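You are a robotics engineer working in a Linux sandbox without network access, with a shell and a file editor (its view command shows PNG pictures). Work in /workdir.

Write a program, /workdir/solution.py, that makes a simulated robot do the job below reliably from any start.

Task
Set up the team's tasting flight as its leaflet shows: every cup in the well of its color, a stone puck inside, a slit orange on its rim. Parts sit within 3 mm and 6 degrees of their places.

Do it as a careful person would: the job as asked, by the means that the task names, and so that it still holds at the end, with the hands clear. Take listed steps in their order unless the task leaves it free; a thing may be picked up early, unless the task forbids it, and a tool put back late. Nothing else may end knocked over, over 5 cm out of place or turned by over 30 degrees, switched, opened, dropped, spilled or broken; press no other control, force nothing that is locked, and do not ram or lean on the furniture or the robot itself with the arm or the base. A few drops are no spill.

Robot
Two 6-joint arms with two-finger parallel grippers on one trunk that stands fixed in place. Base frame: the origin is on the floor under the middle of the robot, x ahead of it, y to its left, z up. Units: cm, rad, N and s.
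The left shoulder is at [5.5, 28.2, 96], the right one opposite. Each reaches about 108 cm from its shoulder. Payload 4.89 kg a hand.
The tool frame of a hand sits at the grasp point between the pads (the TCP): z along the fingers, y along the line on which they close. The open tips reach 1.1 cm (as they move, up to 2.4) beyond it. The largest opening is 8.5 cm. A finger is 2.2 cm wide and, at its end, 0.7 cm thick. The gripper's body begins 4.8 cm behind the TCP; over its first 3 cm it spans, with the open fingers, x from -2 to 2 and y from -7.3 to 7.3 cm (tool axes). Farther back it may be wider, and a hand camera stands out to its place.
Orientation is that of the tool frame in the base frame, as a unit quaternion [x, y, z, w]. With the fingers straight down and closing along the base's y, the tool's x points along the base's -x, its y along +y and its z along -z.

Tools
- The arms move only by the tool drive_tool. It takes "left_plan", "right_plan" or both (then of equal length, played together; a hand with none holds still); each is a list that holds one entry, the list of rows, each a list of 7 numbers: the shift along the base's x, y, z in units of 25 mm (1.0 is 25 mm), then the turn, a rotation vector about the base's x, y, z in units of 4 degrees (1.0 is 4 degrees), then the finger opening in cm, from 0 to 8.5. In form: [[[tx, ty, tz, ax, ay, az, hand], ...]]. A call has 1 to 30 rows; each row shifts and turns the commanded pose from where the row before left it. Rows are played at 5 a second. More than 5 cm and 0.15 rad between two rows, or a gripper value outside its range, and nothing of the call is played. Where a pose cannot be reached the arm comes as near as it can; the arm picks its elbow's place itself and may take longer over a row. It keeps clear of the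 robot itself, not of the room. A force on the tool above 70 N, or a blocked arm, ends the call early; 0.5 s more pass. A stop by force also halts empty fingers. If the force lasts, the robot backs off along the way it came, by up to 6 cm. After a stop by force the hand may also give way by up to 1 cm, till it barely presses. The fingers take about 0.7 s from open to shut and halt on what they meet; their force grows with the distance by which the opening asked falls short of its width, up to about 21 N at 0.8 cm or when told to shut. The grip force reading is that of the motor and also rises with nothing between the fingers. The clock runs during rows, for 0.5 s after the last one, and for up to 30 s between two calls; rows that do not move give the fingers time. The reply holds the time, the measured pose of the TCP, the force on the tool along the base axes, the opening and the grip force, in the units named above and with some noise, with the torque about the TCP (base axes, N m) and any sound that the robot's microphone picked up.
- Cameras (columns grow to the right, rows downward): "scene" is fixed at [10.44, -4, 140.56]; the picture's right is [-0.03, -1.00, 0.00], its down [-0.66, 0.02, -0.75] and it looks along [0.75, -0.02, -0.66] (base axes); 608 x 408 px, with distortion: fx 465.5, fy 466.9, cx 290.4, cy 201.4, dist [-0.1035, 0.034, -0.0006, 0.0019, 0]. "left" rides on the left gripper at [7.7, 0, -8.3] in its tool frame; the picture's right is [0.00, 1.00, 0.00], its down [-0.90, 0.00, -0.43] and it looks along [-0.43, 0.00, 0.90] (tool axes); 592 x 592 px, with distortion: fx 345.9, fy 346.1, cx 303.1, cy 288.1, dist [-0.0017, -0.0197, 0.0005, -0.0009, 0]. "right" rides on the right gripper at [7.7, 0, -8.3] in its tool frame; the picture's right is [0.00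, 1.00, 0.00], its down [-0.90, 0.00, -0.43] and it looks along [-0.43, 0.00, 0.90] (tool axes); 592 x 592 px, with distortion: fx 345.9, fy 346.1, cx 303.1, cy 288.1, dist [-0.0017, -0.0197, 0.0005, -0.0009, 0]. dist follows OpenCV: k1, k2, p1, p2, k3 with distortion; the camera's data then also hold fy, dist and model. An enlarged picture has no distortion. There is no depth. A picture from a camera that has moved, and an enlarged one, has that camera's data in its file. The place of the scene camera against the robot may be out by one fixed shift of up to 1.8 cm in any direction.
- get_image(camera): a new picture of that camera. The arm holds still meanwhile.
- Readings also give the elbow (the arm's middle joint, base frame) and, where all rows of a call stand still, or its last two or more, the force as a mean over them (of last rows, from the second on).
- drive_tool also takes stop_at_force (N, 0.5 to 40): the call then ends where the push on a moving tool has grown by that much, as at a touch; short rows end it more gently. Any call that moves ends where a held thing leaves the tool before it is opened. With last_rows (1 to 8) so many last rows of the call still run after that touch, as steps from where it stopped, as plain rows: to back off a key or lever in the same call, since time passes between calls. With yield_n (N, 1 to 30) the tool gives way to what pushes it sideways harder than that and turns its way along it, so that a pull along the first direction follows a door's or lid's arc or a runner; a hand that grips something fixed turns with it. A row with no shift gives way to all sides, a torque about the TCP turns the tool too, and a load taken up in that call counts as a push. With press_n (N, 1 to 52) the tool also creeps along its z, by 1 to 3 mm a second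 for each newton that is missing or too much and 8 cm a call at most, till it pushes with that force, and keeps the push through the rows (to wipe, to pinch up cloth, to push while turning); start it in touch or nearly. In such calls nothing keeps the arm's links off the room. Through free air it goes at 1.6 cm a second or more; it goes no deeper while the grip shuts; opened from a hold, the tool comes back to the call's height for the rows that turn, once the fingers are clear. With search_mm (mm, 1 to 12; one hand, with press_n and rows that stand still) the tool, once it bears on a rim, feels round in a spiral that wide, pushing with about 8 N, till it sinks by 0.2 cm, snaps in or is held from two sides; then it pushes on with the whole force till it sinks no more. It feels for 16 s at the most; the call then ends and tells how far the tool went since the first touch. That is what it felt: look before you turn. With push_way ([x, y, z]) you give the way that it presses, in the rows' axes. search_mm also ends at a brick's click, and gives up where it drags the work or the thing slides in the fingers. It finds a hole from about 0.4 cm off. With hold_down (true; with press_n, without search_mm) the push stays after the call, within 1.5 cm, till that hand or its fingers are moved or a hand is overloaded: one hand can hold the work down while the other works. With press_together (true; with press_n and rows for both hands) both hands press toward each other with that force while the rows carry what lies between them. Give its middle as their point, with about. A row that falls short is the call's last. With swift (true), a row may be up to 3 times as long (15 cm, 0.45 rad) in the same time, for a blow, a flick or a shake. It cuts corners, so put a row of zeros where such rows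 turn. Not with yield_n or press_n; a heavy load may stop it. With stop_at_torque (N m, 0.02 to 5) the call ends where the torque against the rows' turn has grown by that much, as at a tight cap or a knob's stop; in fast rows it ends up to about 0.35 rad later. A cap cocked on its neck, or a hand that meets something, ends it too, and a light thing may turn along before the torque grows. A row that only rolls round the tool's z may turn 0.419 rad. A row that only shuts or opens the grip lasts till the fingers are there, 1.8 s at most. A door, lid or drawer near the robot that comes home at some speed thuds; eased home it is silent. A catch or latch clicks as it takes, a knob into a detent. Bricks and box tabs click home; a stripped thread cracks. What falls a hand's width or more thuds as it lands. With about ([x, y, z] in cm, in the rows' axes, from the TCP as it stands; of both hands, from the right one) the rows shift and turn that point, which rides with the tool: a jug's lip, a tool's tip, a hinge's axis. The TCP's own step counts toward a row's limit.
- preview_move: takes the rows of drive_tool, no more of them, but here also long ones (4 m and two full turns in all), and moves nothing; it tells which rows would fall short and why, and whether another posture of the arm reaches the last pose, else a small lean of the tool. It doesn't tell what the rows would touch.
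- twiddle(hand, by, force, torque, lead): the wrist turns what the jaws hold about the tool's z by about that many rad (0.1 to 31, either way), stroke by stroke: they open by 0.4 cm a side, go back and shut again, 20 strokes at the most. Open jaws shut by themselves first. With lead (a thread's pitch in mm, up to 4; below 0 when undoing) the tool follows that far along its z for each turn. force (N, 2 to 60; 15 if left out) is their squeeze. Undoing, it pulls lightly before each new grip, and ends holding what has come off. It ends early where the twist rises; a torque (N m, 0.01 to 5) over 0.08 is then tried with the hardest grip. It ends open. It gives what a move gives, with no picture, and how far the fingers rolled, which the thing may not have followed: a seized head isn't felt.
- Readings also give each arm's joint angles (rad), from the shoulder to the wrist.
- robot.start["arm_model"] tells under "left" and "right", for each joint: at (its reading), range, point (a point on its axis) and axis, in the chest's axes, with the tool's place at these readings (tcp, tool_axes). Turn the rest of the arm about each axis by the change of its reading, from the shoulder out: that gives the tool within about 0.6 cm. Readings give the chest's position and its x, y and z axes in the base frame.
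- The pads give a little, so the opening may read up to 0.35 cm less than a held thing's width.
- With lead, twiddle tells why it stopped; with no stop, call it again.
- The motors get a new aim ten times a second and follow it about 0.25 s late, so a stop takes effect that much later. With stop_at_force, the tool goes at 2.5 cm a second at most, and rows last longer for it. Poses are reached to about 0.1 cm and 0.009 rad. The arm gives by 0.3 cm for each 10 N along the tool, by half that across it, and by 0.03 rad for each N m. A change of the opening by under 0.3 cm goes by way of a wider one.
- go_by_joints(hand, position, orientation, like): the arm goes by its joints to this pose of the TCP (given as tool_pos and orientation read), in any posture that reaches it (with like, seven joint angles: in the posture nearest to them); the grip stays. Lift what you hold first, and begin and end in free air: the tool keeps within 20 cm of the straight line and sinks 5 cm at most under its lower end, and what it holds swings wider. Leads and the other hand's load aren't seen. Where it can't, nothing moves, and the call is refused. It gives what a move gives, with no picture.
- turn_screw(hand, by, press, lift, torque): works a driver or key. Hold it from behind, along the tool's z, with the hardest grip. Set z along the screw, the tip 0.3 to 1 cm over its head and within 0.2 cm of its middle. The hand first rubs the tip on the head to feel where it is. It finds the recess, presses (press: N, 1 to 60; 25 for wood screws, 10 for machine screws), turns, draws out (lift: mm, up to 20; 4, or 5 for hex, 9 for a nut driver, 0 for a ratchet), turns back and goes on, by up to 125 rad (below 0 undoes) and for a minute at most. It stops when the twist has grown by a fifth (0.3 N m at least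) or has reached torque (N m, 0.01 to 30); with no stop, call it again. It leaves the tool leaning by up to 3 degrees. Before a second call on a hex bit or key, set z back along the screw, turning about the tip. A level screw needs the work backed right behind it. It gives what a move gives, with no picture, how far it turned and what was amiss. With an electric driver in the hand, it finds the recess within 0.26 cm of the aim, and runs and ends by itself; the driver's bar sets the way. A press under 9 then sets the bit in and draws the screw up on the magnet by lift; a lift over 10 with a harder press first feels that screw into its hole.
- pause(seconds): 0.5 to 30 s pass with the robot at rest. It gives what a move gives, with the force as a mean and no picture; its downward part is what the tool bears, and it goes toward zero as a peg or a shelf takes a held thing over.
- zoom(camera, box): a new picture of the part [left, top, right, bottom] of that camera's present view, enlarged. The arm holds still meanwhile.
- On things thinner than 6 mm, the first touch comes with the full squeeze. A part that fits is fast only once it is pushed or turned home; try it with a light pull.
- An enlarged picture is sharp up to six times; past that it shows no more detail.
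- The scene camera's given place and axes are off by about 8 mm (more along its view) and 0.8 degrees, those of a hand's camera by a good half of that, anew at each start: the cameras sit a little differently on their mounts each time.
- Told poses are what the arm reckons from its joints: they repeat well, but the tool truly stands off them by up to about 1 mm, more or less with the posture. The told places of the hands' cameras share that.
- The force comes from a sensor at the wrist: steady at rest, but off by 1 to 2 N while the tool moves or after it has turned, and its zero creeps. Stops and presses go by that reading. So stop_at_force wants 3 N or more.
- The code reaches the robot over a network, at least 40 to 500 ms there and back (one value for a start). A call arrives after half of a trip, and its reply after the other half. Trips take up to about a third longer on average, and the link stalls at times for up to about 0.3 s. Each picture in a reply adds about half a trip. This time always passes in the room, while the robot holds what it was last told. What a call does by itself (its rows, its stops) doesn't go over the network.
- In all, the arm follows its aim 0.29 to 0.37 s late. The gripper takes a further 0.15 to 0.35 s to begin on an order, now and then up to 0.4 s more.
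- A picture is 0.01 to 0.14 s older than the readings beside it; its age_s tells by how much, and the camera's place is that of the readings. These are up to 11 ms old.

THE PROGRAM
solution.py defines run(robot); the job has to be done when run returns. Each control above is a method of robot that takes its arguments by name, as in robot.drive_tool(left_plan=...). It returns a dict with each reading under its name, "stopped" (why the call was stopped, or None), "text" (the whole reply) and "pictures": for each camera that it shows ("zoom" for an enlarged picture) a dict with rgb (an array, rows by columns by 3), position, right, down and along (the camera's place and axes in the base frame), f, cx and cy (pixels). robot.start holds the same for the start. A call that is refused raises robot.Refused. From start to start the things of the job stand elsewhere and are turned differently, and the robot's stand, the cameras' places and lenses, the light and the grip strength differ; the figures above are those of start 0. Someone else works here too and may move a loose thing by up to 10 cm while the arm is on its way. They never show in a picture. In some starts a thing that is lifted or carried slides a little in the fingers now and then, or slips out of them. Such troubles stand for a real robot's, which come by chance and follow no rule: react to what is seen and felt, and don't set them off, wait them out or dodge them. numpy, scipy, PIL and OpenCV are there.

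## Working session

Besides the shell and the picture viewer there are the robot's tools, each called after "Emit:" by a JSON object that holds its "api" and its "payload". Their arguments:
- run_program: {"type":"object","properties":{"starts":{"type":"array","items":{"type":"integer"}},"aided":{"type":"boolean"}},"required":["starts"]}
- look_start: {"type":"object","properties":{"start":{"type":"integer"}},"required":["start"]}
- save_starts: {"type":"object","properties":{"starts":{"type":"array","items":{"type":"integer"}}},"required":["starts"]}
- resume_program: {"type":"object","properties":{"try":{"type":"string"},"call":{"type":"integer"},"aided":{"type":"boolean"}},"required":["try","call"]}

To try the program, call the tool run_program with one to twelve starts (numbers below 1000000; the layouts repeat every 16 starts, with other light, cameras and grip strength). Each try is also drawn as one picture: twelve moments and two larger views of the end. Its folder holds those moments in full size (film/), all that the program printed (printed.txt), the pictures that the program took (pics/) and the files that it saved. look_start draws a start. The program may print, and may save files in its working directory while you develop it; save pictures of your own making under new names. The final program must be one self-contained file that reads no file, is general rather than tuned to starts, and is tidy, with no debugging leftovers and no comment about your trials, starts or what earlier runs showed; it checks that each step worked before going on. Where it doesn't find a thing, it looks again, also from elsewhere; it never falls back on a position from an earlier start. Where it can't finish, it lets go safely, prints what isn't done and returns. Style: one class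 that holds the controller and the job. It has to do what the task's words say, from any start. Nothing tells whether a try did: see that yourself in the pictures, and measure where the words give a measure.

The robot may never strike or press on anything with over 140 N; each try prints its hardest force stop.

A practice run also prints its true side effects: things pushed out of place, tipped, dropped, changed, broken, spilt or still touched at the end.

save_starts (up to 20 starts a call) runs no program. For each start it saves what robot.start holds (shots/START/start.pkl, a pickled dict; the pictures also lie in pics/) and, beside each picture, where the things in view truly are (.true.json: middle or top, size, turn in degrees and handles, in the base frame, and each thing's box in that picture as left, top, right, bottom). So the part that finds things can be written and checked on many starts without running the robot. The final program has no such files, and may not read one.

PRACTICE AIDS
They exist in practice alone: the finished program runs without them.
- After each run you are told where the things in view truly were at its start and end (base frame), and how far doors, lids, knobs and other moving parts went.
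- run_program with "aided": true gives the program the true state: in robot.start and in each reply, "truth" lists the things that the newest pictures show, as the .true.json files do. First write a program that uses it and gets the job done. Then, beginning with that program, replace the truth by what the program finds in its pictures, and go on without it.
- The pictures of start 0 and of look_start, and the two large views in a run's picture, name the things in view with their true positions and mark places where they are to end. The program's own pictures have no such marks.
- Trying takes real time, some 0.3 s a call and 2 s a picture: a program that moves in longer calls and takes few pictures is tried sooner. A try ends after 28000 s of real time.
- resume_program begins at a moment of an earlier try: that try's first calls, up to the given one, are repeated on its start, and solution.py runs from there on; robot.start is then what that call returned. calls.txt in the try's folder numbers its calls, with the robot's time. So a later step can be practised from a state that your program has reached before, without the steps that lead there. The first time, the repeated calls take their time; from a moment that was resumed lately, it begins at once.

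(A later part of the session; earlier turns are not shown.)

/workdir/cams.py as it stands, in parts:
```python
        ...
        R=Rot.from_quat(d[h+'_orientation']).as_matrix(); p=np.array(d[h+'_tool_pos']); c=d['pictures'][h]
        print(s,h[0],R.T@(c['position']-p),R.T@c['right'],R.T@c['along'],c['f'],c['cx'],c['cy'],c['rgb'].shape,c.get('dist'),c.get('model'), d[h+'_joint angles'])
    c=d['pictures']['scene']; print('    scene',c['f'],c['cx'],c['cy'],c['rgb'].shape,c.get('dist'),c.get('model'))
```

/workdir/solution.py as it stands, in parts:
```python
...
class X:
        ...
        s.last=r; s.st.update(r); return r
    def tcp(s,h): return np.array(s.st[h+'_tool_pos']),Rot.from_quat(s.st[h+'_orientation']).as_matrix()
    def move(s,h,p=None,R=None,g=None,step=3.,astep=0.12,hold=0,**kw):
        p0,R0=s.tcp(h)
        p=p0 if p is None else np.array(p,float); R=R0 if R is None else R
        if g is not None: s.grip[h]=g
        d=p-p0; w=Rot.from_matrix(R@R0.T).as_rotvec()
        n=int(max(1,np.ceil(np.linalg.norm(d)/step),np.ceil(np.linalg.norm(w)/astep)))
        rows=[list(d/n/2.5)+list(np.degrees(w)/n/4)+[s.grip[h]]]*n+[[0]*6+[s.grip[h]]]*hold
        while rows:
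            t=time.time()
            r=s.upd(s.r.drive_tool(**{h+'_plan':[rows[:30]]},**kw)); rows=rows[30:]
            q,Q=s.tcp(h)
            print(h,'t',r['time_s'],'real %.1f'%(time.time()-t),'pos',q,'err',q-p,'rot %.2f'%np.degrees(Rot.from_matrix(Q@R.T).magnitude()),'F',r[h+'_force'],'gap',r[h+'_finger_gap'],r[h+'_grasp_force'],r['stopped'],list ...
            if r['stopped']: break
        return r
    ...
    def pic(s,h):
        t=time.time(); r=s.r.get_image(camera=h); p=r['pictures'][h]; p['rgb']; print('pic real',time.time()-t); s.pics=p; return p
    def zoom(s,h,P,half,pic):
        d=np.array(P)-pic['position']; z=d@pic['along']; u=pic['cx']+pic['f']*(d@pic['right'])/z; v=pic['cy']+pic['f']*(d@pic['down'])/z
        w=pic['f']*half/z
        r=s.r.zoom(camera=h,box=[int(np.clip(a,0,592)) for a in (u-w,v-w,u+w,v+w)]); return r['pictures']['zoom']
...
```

```bash
cd /workdir; cat > dev/p0_head.py <<'E'
"""Set up the tasting flight as its leaflet shows: cups, then pucks, then oranges.

Lengths are in cm and angles in degrees. A pose of a hand is [x, y, z, yaw, lean]:
the tool points down, is leant about its closing axis (above zero: away from its
camera's side) and is then turned about the vertical. The board's frame has its
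origin in the middle well and its x toward the blade.
"""
import itertools
from types import SimpleNamespace

import cv2
import numpy as np
from scipy.optimize import least_squares
from scipy.spatial.transform import Rotation

HANDS = ("left", "right")
OPEN = 8.5
CAMERA = np.array([7.7, 0.0, -8.3])
CAMERA_AXIS = np.array([-0.43, 0.0, 0.903])

# The kit. HUES gives each color's hue and spread, in the order of the wells.
HUES = {"red": (2, 13), "yellow": (49, 11), "green": (118, 40), "pink": (320, 25), "blue": (218, 22)}
TABLE = 74.0
BOARD_TOP, WELL_FLOOR, WELL_PITCH = 1.8, 0.8, 8.5
CUP_RADIUS, CUP_HEIGHT, CUP_FLOOR, RIM_MIDDLE = 2.6, 5.6, 1.2, 2.45
PUCK_RADIUS, PUCK_HEIGHT = 1.5, 1.6
ORANGE_RADIUS, ORANGE_THICK, SLIT_DEPTH = 2.7, 0.7, 1.3
RACK_TOP, RACK_FLOOR, RACK_PITCH = 1.2, 0.5, 4.4
ORANGE_BEARING = 55.0
LEAFLET_LEAN = 25.0


def turn(axis, degrees):
    """Rotation matrices about the axis 0, 1 or 2."""
    angle = np.radians(np.asarray(degrees, float))
    i, j = (axis + 1) % 3, (axis + 2) % 3
    matrix = np.zeros(angle.shape + (3, 3))
    matrix[..., axis, axis] = 1
    matrix[..., i, i] = matrix[..., j, j] = np.cos(angle)
    matrix[..., j, i], matrix[..., i, j] = np.sin(angle), -np.sin(angle)
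    return matrix


def upright(pose):
    """Axes of a thing with this pose that stands upright at zero lean."""
    return turn(2, pose[..., 3]) @ turn(1, -pose[..., 4])


def tool_axes(pose):
    return upright(pose) * [-1, 1, -1]


def wrap(degrees, period=360):
    return (degrees + period / 2) % period - period / 2


def bearing(vector):
    return np.degrees(np.arctan2(vector[..., 1], vector[..., 0]))


def tip_reach(opening):
    """How far the finger tips stand beyond the TCP."""
    return np.sqrt(5.7 ** 2 - (opening / 2 - 0.6) ** 2) - 3.28


def hand_balls(opening):
    """Balls (x, y, z, radius) in the tool frame that cover fingers, gripper and camera."""
    tip, half = tip_reach(opening), opening / 2
    balls = [(7.7, 0, -9.5, 2.8), (4.5, 0, -11, 2.5), (-5.5, 0, -13, 3.2), (0, 0, -7.2, 2.4)]
    balls += [(0, 0, z, 4.4) for z in (-10.5, -14, -18, -22, -26)]
    for side in (-1, 1):
        balls += [(x, side * (half + 0.35), tip - z, 0.4) for x in (-0.75, 0, 0.75) for z in (0.4, 1.4)]
        balls += [(x, side * (half + 0.6), tip - 2.7, 0.7) for x in (-0.5, 0.5)]
        balls += [(0, side * (half + 1.0), tip - 4.6, 1.5), (0, side * (half / 2 + 3.2), -6.8, 2.1),
                  (0, side * 3.0, -6.8, 2.1)]
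    return np.array(balls)


def prism(middle, half, yaw=0.0, rounding=0.0, axes=None):
    """An obstacle: a box whose outline in its own xy plane is widened by the rounding."""
    return np.asarray(middle, float), turn(2, yaw) if axes is None else axes, np.asarray(half, float), rounding


def prism_distance(shape, points):
    middle, axes, half, rounding = shape
    beyond = np.abs((points - middle) @ axes) - half
    across = np.hypot(np.maximum(beyond[..., 0], 0), np.maximum(beyond[..., 1], 0)) - rounding
    across += np.minimum(np.maximum(beyond[..., 0], beyond[..., 1]), 0)
    above = beyond[..., 2]
    return np.hypot(np.maximum(across, 0), np.maximum(above, 0)) + np.minimum(np.maximum(across, above), 0)


def project(view, points):
    """Pixels of points in the base frame; NaN for those far out of the view."""
    local = (points - view.position) @ view.axes
    depth = np.where(local[..., 2] > 1, local[..., 2], np.nan)
    x, y = local[..., 0] / depth, local[..., 1] / depth
    k1, k2, p1, p2, k3 = view.dist
    r2 = x * x + y * y
    r2 = np.where(r2 < 1.8, r2, np.nan)
    gain = 1 + r2 * (k1 + r2 * (k2 + r2 * k3))
    return view.centre + view.focal * np.stack([x * gain + 2 * p1 * x * y + p2 * (r2 + 2 * x * x),
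                                                y * gain + 2 * p2 * x * y + p1 * (r2 + 2 * y * y)], -1)


def sample(image, pixels):
    """The image's values at a 2-D array of pixels; zero outside of it."""
    return cv2.remap(image, np.nan_to_num(pixels, nan=-9).astype(np.float32), None, cv2.INTER_LINEAR)


def ring_mean(image, inner, outer, cell):
    size = int(outer / cell)
    radius = np.hypot(*np.mgrid[-size:size + 1, -size:size + 1]) * cell
    kernel = ((radius >= inner) & (radius <= outer)).astype(np.float32)
    return cv2.filter2D(image, -1, kernel / kernel.sum())


def hsv(view):
    return cv2.split(cv2.cvtColor(cv2.GaussianBlur(view.rgb, (0, 0), 0.8).astype(np.float32) / 255,
                                  cv2.COLOR_RGB2HSV))


def tints(view):
    """For each color of the kit, a picture of how well each pixel shows it."""
    hue, saturation, value = hsv(view)
    strength = np.clip(saturation * value / (value + 0.05) / 0.3, 0, 1)
    return {color: strength * np.exp(-(wrap(hue - middle) / spread) ** 2) for color, (middle, spread) in HUES.items()}


class Trouble(Exception):
    """A step did not work out."""

E
cat > dev/p1_ctrl.py <<'E'

class TastingFlight:
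    """The controller of the two arms and the job."""

    def __init__(self, robot):
        self.robot = robot
        self.state = dict(robot.start)
        self.opening = {hand: OPEN for hand in HANDS}
        self.mount = {}
        self.table = TABLE
        self.board = self.rack = self.leaflet = None
        self.things = []
        self.links = {}
        for hand in HANDS:
            model = robot.start["arm_model"][hand]
            point, axis = np.array(model["point"]), np.array(model["axis"])
            across = axis[1]
            lengths = [np.linalg.norm(np.cross(point[k + 1] - point[k], across)) for k in (2, 3)]
            self.links[hand] = SimpleNamespace(
                base=point[0] + robot.start["chest position"], spin=np.sign(axis[0][2]),
                shoulder=(point[1] - point[0]) @ across, offset=(point[5] - point[0]) @ across,
                upper=lengths[0], fore=lengths[1], wrist=abs((point[6] - point[5]) @ axis[5]),
                tool=abs((model["tcp"] - point[5]) @ axis[6]))

    # ------------------------------------------------------------------ arm model

    def pose(self, hand):
        axes = Rotation.from_quat(self.state[hand + "_orientation"]).as_matrix()
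        heading = np.degrees(self.state[hand + "_joint angles"][0]) * self.links[hand].spin
        yaw = heading + wrap(bearing(axes[:, 1]) - 90 - heading)
        lean = np.degrees(np.arctan2(axes[:, 2] @ turn(2, yaw)[:, 0], -axes[2, 2]))
        return np.array([*self.state[hand + "_tool_pos"], yaw, lean])

    def posture(self, hand, poses):
        """Heading, elbow bend, wrist roll and a cover of balls for the arm at each pose."""
        link, axes = self.links[hand], tool_axes(poses)
        wrist = poses[:, :3] - link.tool * axes[:, :, 2] - link.base
        radius = np.maximum(np.hypot(wrist[:, 0], wrist[:, 1]), abs(link.offset) + 0.01)
        heading = bearing(wrist) - np.degrees(np.arcsin(link.offset / radius))
        ahead, across = turn(2, heading)[:, :, 0], turn(2, heading)[:, :, 1]
        forward = np.cross(axes[:, :, 2], across)
        square = np.linalg.norm(forward, axis=1)
        forward /= np.maximum(square, 1e-6)[:, None]
        knuckle = wrist - link.wrist * forward - link.offset * across
        out, span = (knuckle * ahead).sum(1), np.linalg.norm(knuckle, axis=1)
        bend = np.degrees(np.arccos(np.clip(
            (span ** 2 - link.upper ** 2 - link.fore ** 2) / (2 * link.upper * link.fore), -1, 1)))
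        rise = np.arctan2(knuckle[:, 2], out) + np.arccos(np.clip(
            (span ** 2 + link.upper ** 2 - link.fore ** 2) / (2 * link.upper * span), -1, 1))
        elbow = link.upper * (np.cos(rise)[:, None] * ahead + np.sin(rise)[:, None] * [0, 0, 1])
        roll = np.degrees(np.arctan2((np.cross(forward, axes[:, :, 0]) * axes[:, :, 2]).sum(1),
                                     -(forward * axes[:, :, 0]).sum(1)))
        balls = [(elbow * t + link.shoulder * across, 6.5) for t in np.linspace(0, 1, 5)]
        balls += [(elbow + (knuckle - elbow) * t, 5.2) for t in np.linspace(0, 1, 7)]
        balls += [(knuckle + link.offset * across * t, 5.2) for t in (-0.2, 0.5, 1.0)]
        balls += [(wrist - link.wrist * forward * t, 4.8) for t in (0.5, 1.3)]
        return SimpleNamespace(
            heading=heading, bend=bend, roll=roll,
            reached=(bend > 7) & (bend < 155) & (np.abs(roll) < 168) & (out > 8) & (square > 0.45),
            centres=np.stack([centre for centre, _ in balls], 1) + link.base,
            radii=np.array([size for _, size in balls]))

    def unwound(self, hand, poses):
        """The same poses, with the yaw that the wrist can take without passing its stop."""
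        poses = np.array(poses, float, ndmin=2)
        heading = self.posture(hand, poses).heading
        poses[:, 3] = heading + wrap(poses[:, 3] - heading)
        return poses

    def cover(self, hand, poses, tool_balls):
        arm = self.posture(hand, poses)
        centres = poses[:, None, :3] + tool_balls[:, :3] @ tool_axes(poses).transpose(0, 2, 1)
        return arm, np.concatenate([centres, arm.centres], 1), np.concatenate([tool_balls[:, 3], arm.radii])

    def clearance(self, hand, poses, tool_balls, obstacles):
        """The least room at each pose; -inf where the arm does not reach it."""
        arm, centres, radii = self.cover(hand, poses, tool_balls)
        room = np.full(len(poses), -np.inf)
        centres = centres[arm.reached]
        margin = radii + np.where(radii > 2, 0.8, 0)
        least = np.full(len(centres), np.inf)
        for shape in obstacles:
            least = np.minimum(least, (prism_distance(shape, centres) - margin).min(1, initial=np.inf))
        other = self.other(hand)
        _, others, sizes = self.cover(other, self.pose(other)[None], hand_balls(OPEN))
        large = radii > 1
        for centre, size in zip(others[0][sizes > 1], sizes[sizes > 1]):
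            gap = np.linalg.norm(centres[:, large] - centre, axis=2) - radii[large] - size - 3
            least = np.minimum(least, gap.min(1, initial=np.inf))
        room[arm.reached] = least
        return room

    @staticmethod
    def other(hand):
        return HANDS[1 - HANDS.index(hand)]

    # ------------------------------------------------------------------ controller

    def call(self, control, **arguments):
        reply = getattr(self.robot, control)(**arguments)
        self.state.update(reply)
        return reply

    def play(self, hand, poses, rest=0, **options):
        """Drive through the poses, one row each. Returns why it stopped early, or None."""
        places = np.vstack([self.state[hand + "_tool_pos"], poses[:, :3]])
        axes = Rotation.concatenate([Rotation.from_quat(self.state[hand + "_orientation"]),
                                     Rotation.from_matrix(tool_axes(poses))])
        turns = (axes[1:] * axes[:-1].inv()).as_rotvec(degrees=True)
        rows = np.vstack([np.hstack([np.diff(places, axis=0) / 2.5, turns / 4]), np.zeros((rest, 6))])
        rows = [[*map(float, row), float(self.opening[hand])] for row in rows]
        for first in range(0, len(rows), 30):
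            stopped = self.call("drive_tool", **{hand + "_plan": [rows[first:first + 30]]}, **options)["stopped"]
            if stopped:
                return stopped
        return None

    def leg(self, hand, start, goal, step, swing=False):
        """Poses from start to goal: on a straight line, or in a swing about the arm's base."""
        count = int(np.ceil(max(np.linalg.norm(goal[:3] - start[:3]) * (1.3 if swing else 1) / step,
                                np.linalg.norm(goal[3:] - start[3:]) / min(7.5, 2.4 * step), 1)))
        share = np.linspace(0, 1, count + 1)[1:, None]
        poses = start + share * (goal - start)
        if swing:
            base = self.links[hand].base[:2]
            ends = [complex(*(pose[:2] - base)) for pose in (start, goal)]
            flat = (abs(ends[0]) + share * (abs(ends[1]) - abs(ends[0]))) * np.exp(
                1j * (np.angle(ends[0]) + share * np.angle(ends[1] / ends[0])))
            poses[:, :2] = base + np.hstack([flat.real, flat.imag])
        return poses

    def route(self, hand, goal, tool_balls, obstacles, step):
        """The lowest clear way to the goal, or None."""
        start, goal = self.pose(hand), self.unwound(hand, goal)[0]
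        wanted = min(1.2, self.clearance(hand, np.array([start, goal]), tool_balls, obstacles).min() - 0.1)
        base = self.links[hand].base
        lowest = min(start[2], goal[2])
        for height, inward, swing in itertools.chain(
                itertools.product(lowest + np.array([0, 2, 4, 6, 9, 13, 18]), [0], (False, True)),
                itertools.product(lowest + np.array([4, 9, 18, 28]), (6, 15, 30), (False, True))):
            corners = [start]
            for end in (start, goal):
                corner = end.copy()
                corner[2] = max(end[2], height)
                out = end[:2] - base[:2]
                corner[:2] -= out / np.linalg.norm(out) * np.clip(np.linalg.norm(out) - 55, 0, inward)
                corners.append(corner)
            corners.append(goal)
            legs = [(a, b, swing and k == 1) for k, (a, b) in enumerate(zip(corners, corners[1:]))
                    if k == 1 or np.abs(a - b).max() > 0.01]
            probes = np.vstack([self.leg(hand, a, b, 1.2, curved) for a, b, curved in legs])
            room = self.clearance(hand, probes, tool_balls, obstacles).min()
            if np.isfinite(room) and room >= wanted:
                return np.vstack([self.leg(hand, a, b, step, curved) for a, b, curved in legs])
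        return None

    def travel(self, hand, goal):
        poses = self.route(hand, goal, hand_balls(self.opening[hand]), self.obstacles(), 4.5)
        if poses is None:
            raise Trouble(f"no clear way for the {hand} hand")
        stopped = self.play(hand, poses, rest=1)
        if stopped or np.linalg.norm(self.pose(hand)[:3] - poses[-1, :3]) > 1:
            raise Trouble(f"the {hand} hand did not arrive ({stopped})")

    def park(self, hand):
        base = self.links[hand].base
        side = np.sign(base[1])
        goal = np.array([base[0] + 40, base[1] + 6 * side, self.table + 38, 25 * side, 0])
        if np.linalg.norm(self.pose(hand)[:3] - goal[:3]) > 2:
            self.travel(hand, goal)

    # ------------------------------------------------------------------ the room

    def on_board(self, x, y=0.0, z=0.0):
        """Base-frame points from coordinates in the board's frame, z above the table."""
        local = np.stack(np.broadcast_arrays(x, y, z), -1)
        return local @ turn(2, self.board[2]).T + [self.board[0], self.board[1], self.table]

    def obstacles(self, without=()):
        shapes = [prism([0, 0, self.table - 50], [500, 500, 50]), prism([6, 0, 75], [14, 60, 5]),
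                  prism([0, 0, 110], [0, 0, 50], rounding=5)]
        if self.board is None:
            return shapes + [prism([100, 0, self.table], [80, 200, 22])]
        yaw = self.board[2]
        shapes += [prism(self.on_board(1, -0.4, 0), [24, 4.1, BOARD_TOP], yaw),
                   prism(self.on_board(-27, -0.4, 0), [6, 1.6, BOARD_TOP], yaw),
                   prism(self.on_board(29, 3.5, 0), [7.5, 3.8, BOARD_TOP + 0.1], yaw + 42)]
        x, y, skew, half = (0, 19, 0, 32) if self.leaflet is None else (*self.leaflet, 21.5)
        axes = turn(2, yaw + skew) @ turn(0, -LEAFLET_LEAN)
        shapes.append(prism(self.on_board(x, y) + axes @ [0, 5, 14.5], [half, 5, 15], axes=axes))
        if not self.things:
            shapes.append(prism(self.on_board(0, 5), [50, 30, 7], yaw))
        return shapes

    # ------------------------------------------------------------------ seeing

    def view(self, camera, picture):
        view = SimpleNamespace(
            camera=camera, rgb=np.ascontiguousarray(picture["rgb"]), told_position=np.array(picture["position"]),
            told_axes=np.column_stack([picture["right"], picture["down"], picture["along"]]),
            focal=np.array([picture["f"], picture.get("fy", picture["f"])]),
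            centre=np.array([picture["cx"], picture["cy"]]), dist=picture.get("dist", np.zeros(5)))
        return self.remount(view, self.mount.get(camera, np.zeros(6)))

    @staticmethod
    def remount(view, error):
        """Correct the view's place and axes by the camera's mounting error (shift, turn)."""
        view.position = view.told_position + view.told_axes @ error[:3]
        view.axes = view.told_axes @ Rotation.from_rotvec(error[3:], degrees=True).as_matrix()
        return view

    def look(self, camera):
        return self.view(camera, self.call("get_image", camera=camera)["pictures"][camera])

    def viewpoint(self, hand, target, distance, yaw, lean):
        """A clear pose near the one asked from which the hand's camera sees the target."""
        options = np.array(list(itertools.product(
            (0, -20, 20, -40, 40, -70, 70), (0, 10, -10, 20, 30, 45), (0, 6, 12, 20))), float)
        poses = np.zeros((len(options), 5))
        poses[:, 3:] = options[:, :2] + [yaw, lean]
        sight = turn(1, 7.0) @ CAMERA_AXIS
        offsets = CAMERA + (distance + options[:, 2:]) * sight
        poses[:, :3] = target - np.einsum("nij,nj->ni", tool_axes(poses), offsets)
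        usable = self.clearance(hand, poses, hand_balls(OPEN), self.obstacles()) > 2
        usable &= self.posture(hand, poses).bend > 18
        if not usable.any():
            return None
        return poses[np.argmin(np.where(usable, np.abs(options) @ [0.4, 1, 1.5], np.inf))]

    def spot_board(self, view):
        """Find the row of five colored wells anywhere in the view: (score, [x, y, yaw])."""
        cell = 0.5
        xs, ys = np.arange(15, 125, cell), np.arange(-100, 100, cell)
        pixels = project(view, np.stack(np.broadcast_arrays(xs, ys[:, None], self.table + 1.2), -1))
        spots = []
        for tint in tints(view).values():
            flat = sample(tint, pixels)
            spots.append(np.sqrt(np.clip(ring_mean(flat, 0, 1.8, cell) - ring_mean(flat, 3.2, 4, cell), 0, 1)))
        best = (0.0, None)
        for yaw in np.arange(-180, 180, 2.0):
            step = turn(2, yaw)[:2, 0] * WELL_PITCH / cell
            total = sum(cv2.warpAffine(spot, np.column_stack([np.eye(2), (2 - k) * step]), spot.shape[::-1])
                        for k, spot in enumerate(spots))
            row, column = np.unravel_index(total.argmax(), total.shape)
            if total[row, column] > best[0]:
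                best = (total[row, column], np.array([xs[column], ys[row], yaw]))
        return best

E
cat > dev/x_collect.py <<'E'

def run(robot):
    import time
    np.set_printoptions(precision=2,suppress=True,linewidth=200)
    f=TastingFlight(robot)
    print(f.links)
    sc,f.board=f.spot_board(f.view('scene',robot.start['pictures']['scene']))
    print(sc,f.board)
    t0=time.time()
    for h in HANDS: f.park(h)
    out={'board':f.board,'views':[],'truth':[]}
    def keep(c):
        v=f.look(c); v.pose=None if c=='scene' else f.pose(c); out['views'].append(v); out['truth'].append(f.state.get('truth'))
        if c!='scene':
            R=Rotation.from_quat(f.state[c+'_orientation']).as_matrix()
            a=f.posture(c,v.pose[None])
            print(c,v.pose,'cam',R.T@(v.told_position-v.pose[:3]),'model',a.heading,a.bend,a.roll,'q',np.degrees(f.state[c+'_joint angles']),f.state['time_s'],round(time.time()-t0))
    keep('scene')
    for h in HANDS:
        head=bearing(f.on_board(0)-f.links[h].base)
        plan=[(-15,4,42,f.board[2]+90,-10),(15,4,42,f.board[2]+90,-10)]
        plan+=[(0,0,26,head+r,l) for r,l in ((80,0),(0,15),(-80,0))]
        for x,y,d,yaw,lean in plan:
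            p=f.viewpoint(h,f.on_board(x,y),d,yaw,lean)
            if p is None: print('no view',h,x,y,d,yaw,lean); continue
            try: f.travel(h,p)
            except Trouble as e: print(e,p,f.pose(h)); continue
            keep(h)
        f.park(h)
    h='right'
    for i in range(3):
        p=f.pose(h); robot.drive_tool; f.call('drive_tool',right_plan=[[[0.04,0,0,0,0,0,8.5]]]); print(f.pose(h))
    import pickle; pickle.dump(out,open('survey.pkl','wb'))
E
cat dev/p0_head.py dev/p1_ctrl.py dev/x_collect.py > solution.py
```

```text
(no output)
```

Emit:
{"api": "run_program", "payload": {"starts": [0], "aided": true}}

```text
start 0: the program ran to its end; ended at 51 s after 28 calls; force stops 0; side effects: none; picture: runs/007_start0/film.png
truly, at the start (base frame, cm): red tasting cup middle [88.8, -3.8, 76.8], turned -42.0 degrees; chilling stone puck middle [50.0, -3.5, 74.8], turned 171.0 degrees; orange half-wheel middle [75.4, -32.5, 75.9], turned 46.0 degrees; yellow tasting cup middle [77.2, 21.4, 76.8], turned 43.0 degrees; chilling stone puck middle [53.2, -11.0, 74.8], turned 16.0 degrees; orange half-wheel middle [78.5, -35.6, 75.9], turned 46.0 degrees; green tasting cup middle [96.3, -9.1, 76.8], turned -104.0 degrees; chilling stone puck middle [71.4, -27.7, 74.8], turned 117.0 degrees; orange half-wheel middle [81.7, -38.7, 75.9], turned 46.0 degrees; pink tasting cup middle [77.1, 9.5, 76.8], turned 103.0 degrees; chilling stone puck middle [61.6, -18.7, 74.8], turned -47.0 degrees; orange half-wheel middle [84.8, -41.8, 75.9], turned 46.0 degrees; blue tasting cup middle [81.9, 1.4, 76.8], turned -39.0 degrees; chilling stone puck middle [68.8, -16.4, 74.8], turned -161.0 degrees; orange half-wheel middle [88.0,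 -44.8, 75.9], turned 46.0 degrees; tasting flight leaflet middle [106.6, 5.7, 87.3], turned -40.0 degrees
truly, at the end (base frame, cm): red tasting cup middle [88.8, -3.8, 76.8], turned -42.0 degrees; chilling stone puck middle [50.0, -3.5, 74.8], turned 171.0 degrees; orange half-wheel middle [75.4, -32.5, 75.9], turned 46.0 degrees; yellow tasting cup middle [77.2, 21.4, 76.8], turned 43.0 degrees; chilling stone puck middle [53.2, -11.0, 74.8], turned 16.0 degrees; orange half-wheel middle [78.5, -35.6, 75.9], turned 46.0 degrees; green tasting cup middle [96.3, -9.1, 76.8], turned -104.0 degrees; chilling stone puck middle [71.4, -27.7, 74.8], turned 117.0 degrees; orange half-wheel middle [81.7, -38.7, 75.9], turned 46.0 degrees; pink tasting cup middle [77.1, 9.5, 76.8], turned 103.0 degrees; chilling stone puck middle [61.6, -18.7, 74.8], turned -47.0 degrees; orange half-wheel middle [84.8, -41.8, 75.9], turned 46.0 degrees; blue tasting cup middle [81.9, 1.4, 76.8], turned -39.0 degrees; chilling stone puck middle [68.8, -16.4, 74.8], turned -161.0 degrees; orange half-wheel middle [88.0, -44.8, 75.9], turned 46.0 degrees
{'left': namespace(base=array([ 6.01, 42.01, 95.98]), spin=np.float64(-1.0), shoulder=np.float64(-13.800593), offset=np.float64(-13.402589), upper=np.float64(42.50603861935936), fore=np.float64(39.19604994067466), wrist=np.float64(10.000526000000002), tool=np.float64(24.206818000000002)), 'right': namespace(base=array([  6.01, -41.99,  95.98]), spin=np.float64(1.0), shoulder=np.float64(13.801044000000001), offset=np.float64(13.396099), upper=np.float64(42.503823581638216), fore=np.float64(39.201985461826936), wrist=np.float64(10.000783), tool=np.float64(24.210008999999996))}
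4.4383283 [ 75.  -11.5 -46. ]
left [ 67.34   2.08 106.01  44.11  -9.89] cam [ 7.69 -0.04 -8.31] model [-19.53] [56.69] [63.3] q [19.48 34.21  0.   56.61 86.29 81.19 63.2 ] 9.0 9
left [ 72.24 -20.63 101.76   3.73  19.59] cam [ 7.58 -0.02 -8.32] model [-38.4] [26.64] [40.43] q [ 38.39  58.21   0.    26.53  99.41 103.08  40.39] 12.0 13
left [ 74.62 -11.81  90.42  42.45   0.32] cam [ 7.7  -0.05 -8.31] model [-29.36] [32.78] [71.81] q [29.28 60.5   0.   33.   93.62 90.3  71.68] 14.7 16
left [ 71.24  -8.66  89.65 -37.86  14.97] cam [ 7.63 -0.03 -8.28] model [-27.73] [69.69] [-9.79] q [ 27.79  44.29   0.    69.67 128.8   87.72  -9.8 ] 18.3 21
left [  75.19  -11.05   90.39 -117.74    0.1 ] cam [ 7.67  0.03 -8.33] model [-28.62] [32.8] [-89.12] q [ 28.59  60.68   0.    32.49  92.99  89.9  -88.98] 21.9 26
right [ 67.41   2.09 105.99  43.65  -9.99] cam [ 7.72  0.11 -8.22] model [26.42] [37.48] [16.98] q [ 26.59  44.69   0.    37.59  72.82  93.39 -16.67] 31.0 35
right [ 84.3  -23.47 105.54  44.05  -0.02] cam [ 7.69  0.15 -8.36] model [3.73] [38.6] [40.32] q [  3.72  45.72   0.    38.39  83.88  89.78 -40.39] 33.9 39
right [ 75.16 -11.93  90.46 104.22   0.09] cam [ 7.62  0.1  -8.21] model [13.23] [70.24] [90.99] q [ 13.18  40.28   0.    70.19 110.52  89.9  -90.99] 36.9 42
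right [ 70.59 -13.5   89.68  23.51  15.03] cam [ 7.75  0.1  -8.26] model [11.81] [95.15] [11.31] q [ 11.8   29.68   0.    95.   139.52  86.97 -11.29] 40.5 46
right [ 74.68 -11.11  90.31 -56.21  -0.25] cam [ 7.79 -0.07 -8.25] model [13.89] [70.53] [-70.09] q [ 13.92  40.28   0.    70.3  110.52  89.9   70.07] 44.1 49
[ 46.04 -47.96 112.02 -24.96   0.31]
[ 46.17 -47.96 112.04 -24.96   0.31]
[ 46.26 -47.96 112.02 -24.96   0.31]
```

```bash
cd /workdir; python3 - <<'E'
s=open('dev/x_collect.py').read()
s=s.replace("out['views'].append(v);","v.state={k:x for k,x in f.state.items() if k not in('pictures','text','truth','arm_model')}; out['views'].append(v);")
s=s.replace("    print(f.links)\n","").replace("            print(c,v.pose,'cam'","            0 and print(c,v.pose,'cam'")
s=s[:s.index("    h='right'\n")]+"    out['start']=robot.start\n    import pickle; pickle.dump(out,open('survey.pkl','wb'))\n"
open('dev/x_collect.py','w').write(s)
E
cat dev/p0_head.py dev/p1_ctrl.py dev/x_collect.py > solution.py; ls runs/007_start0
```

```text
calls.txt
film
film.png
pics
printed.txt
solution.py
survey.pkl
```

Emit:
{"api": "run_program", "payload": {"starts": [10,15,4,11,18,19,21,24], "aided": true}}

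```text
start 10: the program ran to its end; ended at 49 s after 25 calls; force stops 0; side effects: none; picture: runs/008_start10/film.png
truly, at the start (base frame, cm): red tasting cup middle [93.6, -4.1, 76.8], turned -63.0 degrees; chilling stone puck middle [94.8, 25.2, 74.8], turned -66.0 degrees; orange half-wheel middle [67.1, -7.8, 75.9], turned 6.0 degrees; yellow tasting cup middle [66.0, 17.5, 76.8], turned 148.0 degrees; chilling stone puck middle [66.0, 36.3, 74.8], turned -98.0 degrees; orange half-wheel middle [67.6, -12.2, 75.9], turned 6.0 degrees; green tasting cup middle [92.8, -18.6, 76.8], turned -69.0 degrees; chilling stone puck middle [63.7, -0.6, 74.8], turned 144.0 degrees; orange half-wheel middle [68.0, -16.6, 75.9], turned 6.0 degrees; pink tasting cup middle [94.2, 11.0, 76.8], turned -85.0 degrees; chilling stone puck middle [66.7, 8.2, 74.8], turned 34.0 degrees; orange half-wheel middle [68.4, -20.9, 75.9], turned 6.0 degrees; blue tasting cup middle [70.7, 0.2, 76.8], turned 110.0 degrees; chilling stone puck middle [63.8, 24.4, 74.8], turned -4.0 degrees; orange half-wheel middle [68.9, -25.3, 75.9], turned 6.0 degrees; garnish rest middle [68.0, -16.6, 74.6], turned -84.0 degrees
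truly, at the end (base frame, cm): red tasting cup middle [93.6, -4.1, 76.8], turned -63.0 degrees; chilling stone puck middle [94.8, 25.2, 74.8], turned -66.0 degrees; orange half-wheel middle [67.1, -7.8, 75.9], turned 6.0 degrees; yellow tasting cup middle [66.0, 17.5, 76.8], turned 148.0 degrees; chilling stone puck middle [66.0, 36.3, 74.8], turned -98.0 degrees; orange half-wheel middle [67.6, -12.2, 75.9], turned 6.0 degrees; green tasting cup middle [92.8, -18.6, 76.8], turned -69.0 degrees; chilling stone puck middle [63.7, -0.6, 74.8], turned 144.0 degrees; orange half-wheel middle [68.0, -16.6, 75.9], turned 6.0 degrees; pink tasting cup middle [94.2, 11.0, 76.8], turned -85.0 degrees; chilling stone puck middle [66.7, 8.2, 74.8], turned 34.0 degrees; orange half-wheel middle [68.4, -20.9, 75.9], turned 6.0 degrees; blue tasting cup middle [70.7, 0.2, 76.8], turned 110.0 degrees; chilling stone puck middle [63.8, 24.4, 74.8], turned -4.0 degrees; orange half-wheel middle [68.9, -25.3, 75.9], turned 6.0 degrees
4.621759 [ 81.   0. -90.]

start 15: the program ran to its end; ended at 48 s after 25 calls; force stops 0; side effects: none; picture: runs/008_start15/film.png
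truly, at the start (base frame, cm): red tasting cup middle [75.6, 60.9, 76.8], turned -17.0 degrees; chilling stone puck middle [55.5, 31.8, 74.8], turned 29.0 degrees; orange half-wheel middle [79.9, 33.9, 75.9], turned 81.0 degrees; yellow tasting cup middle [28.8, 31.8, 76.8], turned -30.0 degrees; chilling stone puck middle [42.5, 36.2, 74.8], turned -123.0 degrees; orange half-wheel middle [84.3, 33.2, 75.9], turned 81.0 degrees; green tasting cup middle [87.8, 61.3, 76.8], turned 9.0 degrees; chilling stone puck middle [69.4, 30.4, 74.8], turned 29.0 degrees; orange half-wheel middle [88.6, 32.5, 75.9], turned 81.0 degrees; pink tasting cup middle [51.5, 60.5, 76.8], turned 8.0 degrees; chilling stone puck middle [43.1, 30.3, 74.8], turned -58.0 degrees; orange half-wheel middle [93.0, 31.8, 75.9], turned 81.0 degrees; blue tasting cup middle [65.3, 61.8, 76.8], turned 46.0 degrees; chilling stone puck middle [63.5, 34.4, 74.8], turned 15.0 degrees; orange half-wheel middle [97.3, 31.1, 75.9], turned 81.0 degrees
truly, at the end (base frame, cm): red tasting cup middle [75.6, 60.9, 76.8], turned -17.0 degrees; chilling stone puck middle [55.5, 31.8, 74.8], turned 29.0 degrees; orange half-wheel middle [79.9, 33.9, 75.9], turned 81.0 degrees; yellow tasting cup middle [28.8, 31.8, 76.8], turned -30.0 degrees; chilling stone puck middle [42.5, 36.2, 74.8], turned -123.0 degrees; orange half-wheel middle [84.3, 33.2, 75.9], turned 81.0 degrees; green tasting cup middle [87.8, 61.3, 76.8], turned 9.0 degrees; chilling stone puck middle [69.4, 30.4, 74.8], turned 29.0 degrees; orange half-wheel middle [88.6, 32.5, 75.9], turned 81.0 degrees; pink tasting cup middle [51.5, 60.5, 76.8], turned 8.0 degrees; chilling stone puck middle [43.1, 30.3, 74.8], turned -58.0 degrees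; orange half-wheel middle [93.0, 31.8, 75.9], turned 81.0 degrees; blue tasting cup middle [65.3, 61.8, 76.8], turned 46.0 degrees; chilling stone puck middle [63.5, 34.4, 74.8], turned 15.0 degrees; orange half-wheel middle [97.3, 31.1, 75.9], turned 81.0 degrees; hockey stick serving board middle [66.8, 48.1, 74.9], turned 0.0 degrees
4.46928 [63.5 47.5  0. ]

start 4: the program ran to its end; ended at 50 s after 25 calls; force stops 0; side effects: none; picture: runs/008_start4/film.png
truly, at the start (base frame, cm): red tasting cup middle [83.7, -4.3, 76.8], turned 13.0 degrees; chilling stone puck middle [48.5, 17.4, 74.8], turned -43.0 degrees; orange half-wheel middle [70.5, -32.2, 75.9], turned 52.0 degrees; yellow tasting cup middle [36.9, 0.5, 76.8], turned -56.0 degrees; chilling stone puck middle [61.6, 19.7, 74.8], turned -30.0 degrees; orange half-wheel middle [74.0, -34.9, 75.9], turned 52.0 degrees; green tasting cup middle [95.5, -16.4, 76.8], turned -106.0 degrees; chilling stone puck middle [62.9, -18.7, 74.8], turned 148.0 degrees; orange half-wheel middle [77.4, -37.7, 75.9], turned 52.0 degrees; pink tasting cup middle [50.9, -15.3, 76.8], turned -127.0 degrees; chilling stone puck middle [56.6, -20.5, 74.8], turned -61.0 degrees; orange half-wheel middle [80.9, -40.4, 75.9], turned 52.0 degrees; blue tasting cup middle [74.7, 7.8, 76.8], turned 17.0 degrees; chilling stone puck middle [67.1, -24.0, 74.8], turned 29.0 degrees; orange half-wheel middle [84.4, -43.1, 75.9], turned 52.0 degrees; garnish rest middle [77.4, -37.7, 74.6], turned -38.0 degrees
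truly, at the end (base frame, cm): red tasting cup middle [83.7, -4.3, 76.8], turned 13.0 degrees; chilling stone puck middle [48.5, 17.4, 74.8], turned -43.0 degrees; orange half-wheel middle [70.5, -32.2, 75.9], turned 52.0 degrees; yellow tasting cup middle [36.9, 0.5, 76.8], turned -56.0 degrees; chilling stone puck middle [61.6, 19.7, 74.8], turned -30.0 degrees; orange half-wheel middle [74.0, -34.9, 75.9], turned 52.0 degrees; green tasting cup middle [95.5, -16.4, 76.8], turned -106.0 degrees; chilling stone puck middle [62.9, -18.7, 74.8], turned 148.0 degrees; orange half-wheel middle [77.4, -37.7, 75.9], turned 52.0 degrees; pink tasting cup middle [50.9, -15.3, 76.8], turned -127.0 degrees; chilling stone puck middle [56.6, -20.5, 74.8], turned -61.0 degrees; orange half-wheel middle [80.9, -40.4, 75.9], turned 52.0 degrees; blue tasting cup middle [74.7, 7.8, 76.8], turned 17.0 degrees; chilling stone puck middle [67.1, -24.0, 74.8], turned 29.0 degrees; orange half-wheel middle [84.4, -43.1, 75.9], turned 52.0 degrees
4.233398 [ 70.  -12.5 -46. ]

start 11: the program ran to its end; ended at 46 s after 25 calls; force stops 0; side effects: none; picture: runs/008_start11/film.png
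truly, at the start (base frame, cm): red tasting cup middle [91.5, -7.6, 76.8], turned 156.0 degrees; chilling stone puck middle [46.3, 12.7, 74.8], turned -173.0 degrees; orange half-wheel middle [73.4, -31.3, 75.9], turned 32.0 degrees; yellow tasting cup middle [68.8, 13.4, 76.8], turned -48.0 degrees; chilling stone puck middle [45.0, -4.0, 74.8], turned 46.0 degrees; orange half-wheel middle [75.8, -35.0, 75.9], turned 32.0 degrees; green tasting cup middle [100.8, -19.8, 76.8], turned 177.0 degrees; chilling stone puck middle [56.7, -21.3, 74.8], turned -98.0 degrees; orange half-wheel middle [78.2, -38.7, 75.9], turned 32.0 degrees; pink tasting cup middle [72.5, 6.4, 76.8], turned 150.0 degrees; chilling stone puck middle [51.9, -6.6, 74.8], turned 157.0 degrees; orange half-wheel middle [80.5, -42.4, 75.9], turned 32.0 degrees; blue tasting cup middle [81.8, -1.0, 76.8], turned -109.0 degrees; chilling stone puck middle [69.2, -25.9, 74.8], turned -34.0 degrees; orange half-wheel middle [82.9, -46.2, 75.9], turned 32.0 degrees; garnish rest middle [78.2, -38.7, 74.6], turned -58.0 degrees
truly, at the end (base frame, cm): red tasting cup middle [91.5, -7.6, 76.8], turned 156.0 degrees; chilling stone puck middle [46.3, 12.7, 74.8], turned -173.0 degrees; orange half-wheel middle [73.4, -31.3, 75.9], turned 32.0 degrees; yellow tasting cup middle [68.8, 13.4, 76.8], turned -48.0 degrees; chilling stone puck middle [45.0, -4.0, 74.8], turned 46.0 degrees; orange half-wheel middle [75.8, -35.0, 75.9], turned 32.0 degrees; green tasting cup middle [100.8, -19.8, 76.8], turned 177.0 degrees; chilling stone puck middle [56.7, -21.3, 74.8], turned -98.0 degrees; orange half-wheel middle [78.2, -38.7, 75.9], turned 32.0 degrees; pink tasting cup middle [72.5, 6.4, 76.8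], turned 150.0 degrees; chilling stone puck middle [51.9, -6.6, 74.8], turned 157.0 degrees; orange half-wheel middle [80.5, -42.4, 75.9], turned 32.0 degrees; blue tasting cup middle [81.8, -1.0, 76.8], turned -109.0 degrees; chilling stone puck middle [69.2, -25.9, 74.8], turned -34.0 degrees; orange half-wheel middle [82.9, -46.2, 75.9], turned 32.0 degrees
4.467968 [ 70.  -14.5 -44. ]

start 18: the program ran to its end; ended at 56 s after 25 calls; force stops 0; side effects: none; picture: runs/008_start18/film.png
truly, at the start (base frame, cm): red tasting cup middle [86.4, -8.2, 76.8], turned -26.0 degrees; chilling stone puck middle [38.6, -0.1, 74.8], turned 51.0 degrees; orange half-wheel middle [69.0, -30.1, 75.9], turned 39.0 degrees; yellow tasting cup middle [65.5, 16.2, 76.8], turned 12.0 degrees; chilling stone puck middle [40.9, 7.7, 74.8], turned 85.0 degrees; orange half-wheel middle [71.8, -33.5, 75.9], turned 39.0 degrees; green tasting cup middle [98.5, -19.4, 76.8], turned 48.0 degrees; chilling stone puck middle [64.6, -24.4, 74.8], turned 150.0 degrees; orange half-wheel middle [74.5, -36.9, 75.9], turned 39.0 degrees; pink tasting cup middle [74.1, 7.0, 76.8], turned -139.0 degrees; chilling stone puck middle [46.5, -12.5, 74.8], turned 97.0 degrees; orange half-wheel middle [77.3, -40.4, 75.9], turned 39.0 degrees; blue tasting cup middle [80.4, -0.5, 76.8], turned -43.0 degrees; chilling stone puck middle [56.2, -12.4, 74.8], turned 81.0 degrees; orange half-wheel middle [80.1, -43.8, 75.9], turned 39.0 degrees; garnish rest middle [74.5, -36.9, 74.6], turned -51.0 degrees
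truly, at the end (base frame, cm): red tasting cup middle [86.4, -8.2, 76.8], turned -26.0 degrees; chilling stone puck middle [38.6, -0.1, 74.8], turned 51.0 degrees; orange half-wheel middle [69.0, -30.1, 75.9], turned 39.0 degrees; yellow tasting cup middle [65.5, 16.2, 76.8], turned 12.0 degrees; chilling stone puck middle [40.9, 7.7, 74.8], turned 85.0 degrees; orange half-wheel middle [71.8, -33.5, 75.9], turned 39.0 degrees; green tasting cup middle [98.5, -19.4, 76.8], turned 48.0 degrees; chilling stone puck middle [64.6, -24.4, 74.8], turned 150.0 degrees; orange half-wheel middle [74.5, -36.9, 75.9], turned 39.0 degrees; pink tasting cup middle [74.1, 7.0, 76.8], turned -139.0 degrees; chilling stone puck middle [46.5, -12.5, 74.8], turned 97.0 degrees; orange half-wheel middle [77.3, -40.4, 75.9], turned 39.0 degrees; blue tasting cup middle [80.4, -0.5, 76.8], turned -43.0 degrees; chilling stone puck middle [56.2, -12.4, 74.8], turned 81.0 degrees; orange half-wheel middle [80.1, -43.8, 75.9], turned 39.0 degrees
3.948636 [ 71.  -17.5 -46. ]

start 19: the program ran to its end; ended at 45 s after 25 calls; force stops 0; side effects: none; picture: runs/008_start19/film.png
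truly, at the start (base frame, cm): red tasting cup middle [78.6, -14.1, 76.8], turned 7.0 degrees; chilling stone puck middle [71.1, -4.3, 74.8], turned 28.0 degrees; orange half-wheel middle [84.2, -21.5, 75.9], turned 47.0 degrees; yellow tasting cup middle [78.5, 25.3, 76.8], turned 71.0 degrees; chilling stone puck middle [63.2, 1.7, 74.8], turned -112.0 degrees; orange half-wheel middle [87.4, -24.5, 75.9], turned 47.0 degrees; green tasting cup middle [102.6, -1.1, 76.8], turned -104.0 degrees; chilling stone puck middle [55.6, 7.7, 74.8], turned 92.0 degrees; orange half-wheel middle [90.6, -27.5, 75.9], turned 47.0 degrees; pink tasting cup middle [85.2, 15.5, 76.8], turned -96.0 degrees; chilling stone puck middle [72.9, -9.9, 74.8], turned 41.0 degrees; orange half-wheel middle [93.8, -30.5, 75.9], turned 47.0 degrees; blue tasting cup middle [92.8, 8.0, 76.8], turned -67.0 degrees; chilling stone puck middle [72.9, -18.0, 74.8], turned -140.0 degrees; orange half-wheel middle [96.9, -33.6, 75.9], turned 47.0 degrees
truly, at the end (base frame, cm): red tasting cup middle [78.6, -14.1, 76.8], turned 7.0 degrees; chilling stone puck middle [71.1, -4.3, 74.8], turned 28.0 degrees; orange half-wheel middle [84.2, -21.5, 75.9], turned 47.0 degrees; yellow tasting cup middle [78.5, 25.3, 76.8], turned 71.0 degrees; chilling stone puck middle [63.2, 1.7, 74.8], turned -112.0 degrees; orange half-wheel middle [87.4, -24.5, 75.9], turned 47.0 degrees; green tasting cup middle [102.6, -1.1, 76.8], turned -104.0 degrees; chilling stone puck middle [55.6, 7.7, 74.8], turned 92.0 degrees; orange half-wheel middle [90.6, -27.5, 75.9], turned 47.0 degrees; pink tasting cup middle [85.2, 15.5, 76.8], turned -96.0 degrees; chilling stone puck middle [72.9, -9.9, 74.8], turned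 41.0 degrees; orange half-wheel middle [93.8, -30.5, 75.9], turned 47.0 degrees; blue tasting cup middle [92.8, 8.0, 76.8], turned -67.0 degrees; chilling stone puck middle [72.9, -18.0, 74.8], turned -140.0 degrees; orange half-wheel middle [96.9, -33.6, 75.9], turned 47.0 degrees
4.4431286 [ 80.5  -4.  -44. ]

start 21: the program ran to its end; ended at 45 s after 25 calls; force stops 0; side effects: none; picture: runs/008_start21/film.png
truly, at the start (base frame, cm): red tasting cup middle [80.6, 2.0, 76.8], turned -26.0 degrees; chilling stone puck middle [45.5, 5.6, 74.8], turned -66.0 degrees; orange half-wheel middle [77.6, -30.7, 75.9], turned 50.0 degrees; yellow tasting cup middle [48.5, 0.0, 76.8], turned -46.0 degrees; chilling stone puck middle [49.3, -9.4, 74.8], turned -131.0 degrees; orange half-wheel middle [81.0, -33.5, 75.9], turned 50.0 degrees; green tasting cup middle [91.7, -6.4, 76.8], turned -130.0 degrees; chilling stone puck middle [60.1, -22.4, 74.8], turned 57.0 degrees; orange half-wheel middle [84.4, -36.4, 75.9], turned 50.0 degrees; pink tasting cup middle [66.3, 21.5, 76.8], turned 128.0 degrees; chilling stone puck middle [72.6, -21.6, 74.8], turned 101.0 degrees; orange half-wheel middle [87.7, -39.2, 75.9], turned 50.0 degrees; blue tasting cup middle [58.6, -11.7, 76.8], turned -165.0 degrees; chilling stone puck middle [68.5, -17.2, 74.8], turned -84.0 degrees; orange half-wheel middle [91.1, -42.0, 75.9], turned 50.0 degrees; hockey stick serving board middle [77.7, -9.7, 74.9], turned -45.0 degrees
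truly, at the end (base frame, cm): red tasting cup middle [80.6, 2.0, 76.8], turned -26.0 degrees; chilling stone puck middle [45.5, 5.6, 74.8], turned -66.0 degrees; orange half-wheel middle [77.6, -30.7, 75.9], turned 50.0 degrees; yellow tasting cup middle [48.5, 0.0, 76.8], turned -46.0 degrees; chilling stone puck middle [49.3, -9.4, 74.8], turned -131.0 degrees; orange half-wheel middle [81.0, -33.5, 75.9], turned 50.0 degrees; green tasting cup middle [91.7, -6.4, 76.8], turned -130.0 degrees; chilling stone puck middle [60.1, -22.4, 74.8], turned 57.0 degrees; orange half-wheel middle [84.4, -36.4, 75.9], turned 50.0 degrees; pink tasting cup middle [66.3, 21.5, 76.8], turned 128.0 degrees; chilling stone puck middle [72.6, -21.6, 74.8], turned 101.0 degrees; orange half-wheel middle [87.7, -39.2, 75.9], turned 50.0 degrees; blue tasting cup middle [58.6, -11.7, 76.8], turned -165.0 degrees; chilling stone puck middle [68.5, -17.2, 74.8], turned -84.0 degrees; orange half-wheel middle [91.1, -42.0, 75.9], turned 50.0 degrees
3.5699334 [ 74.5 -11.  -44. ]

start 24: the program ran to its end; ended at 44 s after 25 calls; force stops 0; side effects: none; picture: runs/008_start24/film.png
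truly, at the start (base frame, cm): red tasting cup middle [88.6, -6.0, 76.8], turned -17.0 degrees; chilling stone puck middle [45.9, -6.3, 74.8], turned -24.0 degrees; orange half-wheel middle [77.6, -29.7, 75.9], turned 44.0 degrees; yellow tasting cup middle [67.4, -17.9, 76.8], turned -24.0 degrees; chilling stone puck middle [74.4, 27.5, 74.8], turned -174.0 degrees; orange half-wheel middle [80.7, -32.8, 75.9], turned 44.0 degrees; green tasting cup middle [104.0, -18.4, 76.8], turned 136.0 degrees; chilling stone puck middle [45.2, 7.3, 74.8], turned -116.0 degrees; orange half-wheel middle [83.8, -36.0, 75.9], turned 44.0 degrees; pink tasting cup middle [75.6, 7.7, 76.8], turned -44.0 degrees; chilling stone puck middle [56.5, -11.9, 74.8], turned 115.0 degrees; orange half-wheel middle [86.8, -39.2, 75.9], turned 44.0 degrees; blue tasting cup middle [84.5, 1.5, 76.8], turned -53.0 degrees; chilling stone puck middle [62.8, -23.4, 74.8], turned 123.0 degrees; orange half-wheel middle [89.9, -42.3, 75.9], turned 44.0 degrees; garnish rest middle [83.8, -36.0, 74.6], turned -46.0 degrees
truly, at the end (base frame, cm): red tasting cup middle [88.6, -6.0, 76.8], turned -17.0 degrees; chilling stone puck middle [45.9, -6.3, 74.8], turned -24.0 degrees; orange half-wheel middle [77.6, -29.7, 75.9], turned 44.0 degrees; yellow tasting cup middle [67.4, -17.9, 76.8], turned -24.0 degrees; chilling stone puck middle [74.4, 27.5, 74.8], turned -174.0 degrees; orange half-wheel middle [80.7, -32.8, 75.9], turned 44.0 degrees; green tasting cup middle [104.0, -18.4, 76.8], turned 136.0 degrees; chilling stone puck middle [45.2, 7.3, 74.8], turned -116.0 degrees; orange half-wheel middle [83.8, -36.0, 75.9], turned 44.0 degrees; pink tasting cup middle [75.6, 7.7, 76.8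], turned -44.0 degrees; chilling stone puck middle [56.5, -11.9, 74.8], turned 115.0 degrees; orange half-wheel middle [86.8, -39.2, 75.9], turned 44.0 degrees; blue tasting cup middle [84.5, 1.5, 76.8], turned -53.0 degrees; chilling stone puck middle [62.8, -23.4, 74.8], turned 123.0 degrees; orange half-wheel middle [89.9, -42.3, 75.9], turned 44.0 degrees
3.9551005 [ 76.  -10.5 -46. ]
```

```bash
cd /workdir; ls runs; ls runs/*/survey.pkl
```

```text
002_start10
003_start10
005_start0
006_start0
007_start0
008_start10
008_start11
008_start15
008_start18
008_start19
008_start21
008_start24
008_start4
runs/007_start0/survey.pkl
runs/008_start10/survey.pkl
runs/008_start11/survey.pkl
runs/008_start15/survey.pkl
runs/008_start18/survey.pkl
runs/008_start19/survey.pkl
runs/008_start21/survey.pkl
runs/008_start24/survey.pkl
runs/008_start4/survey.pkl
```

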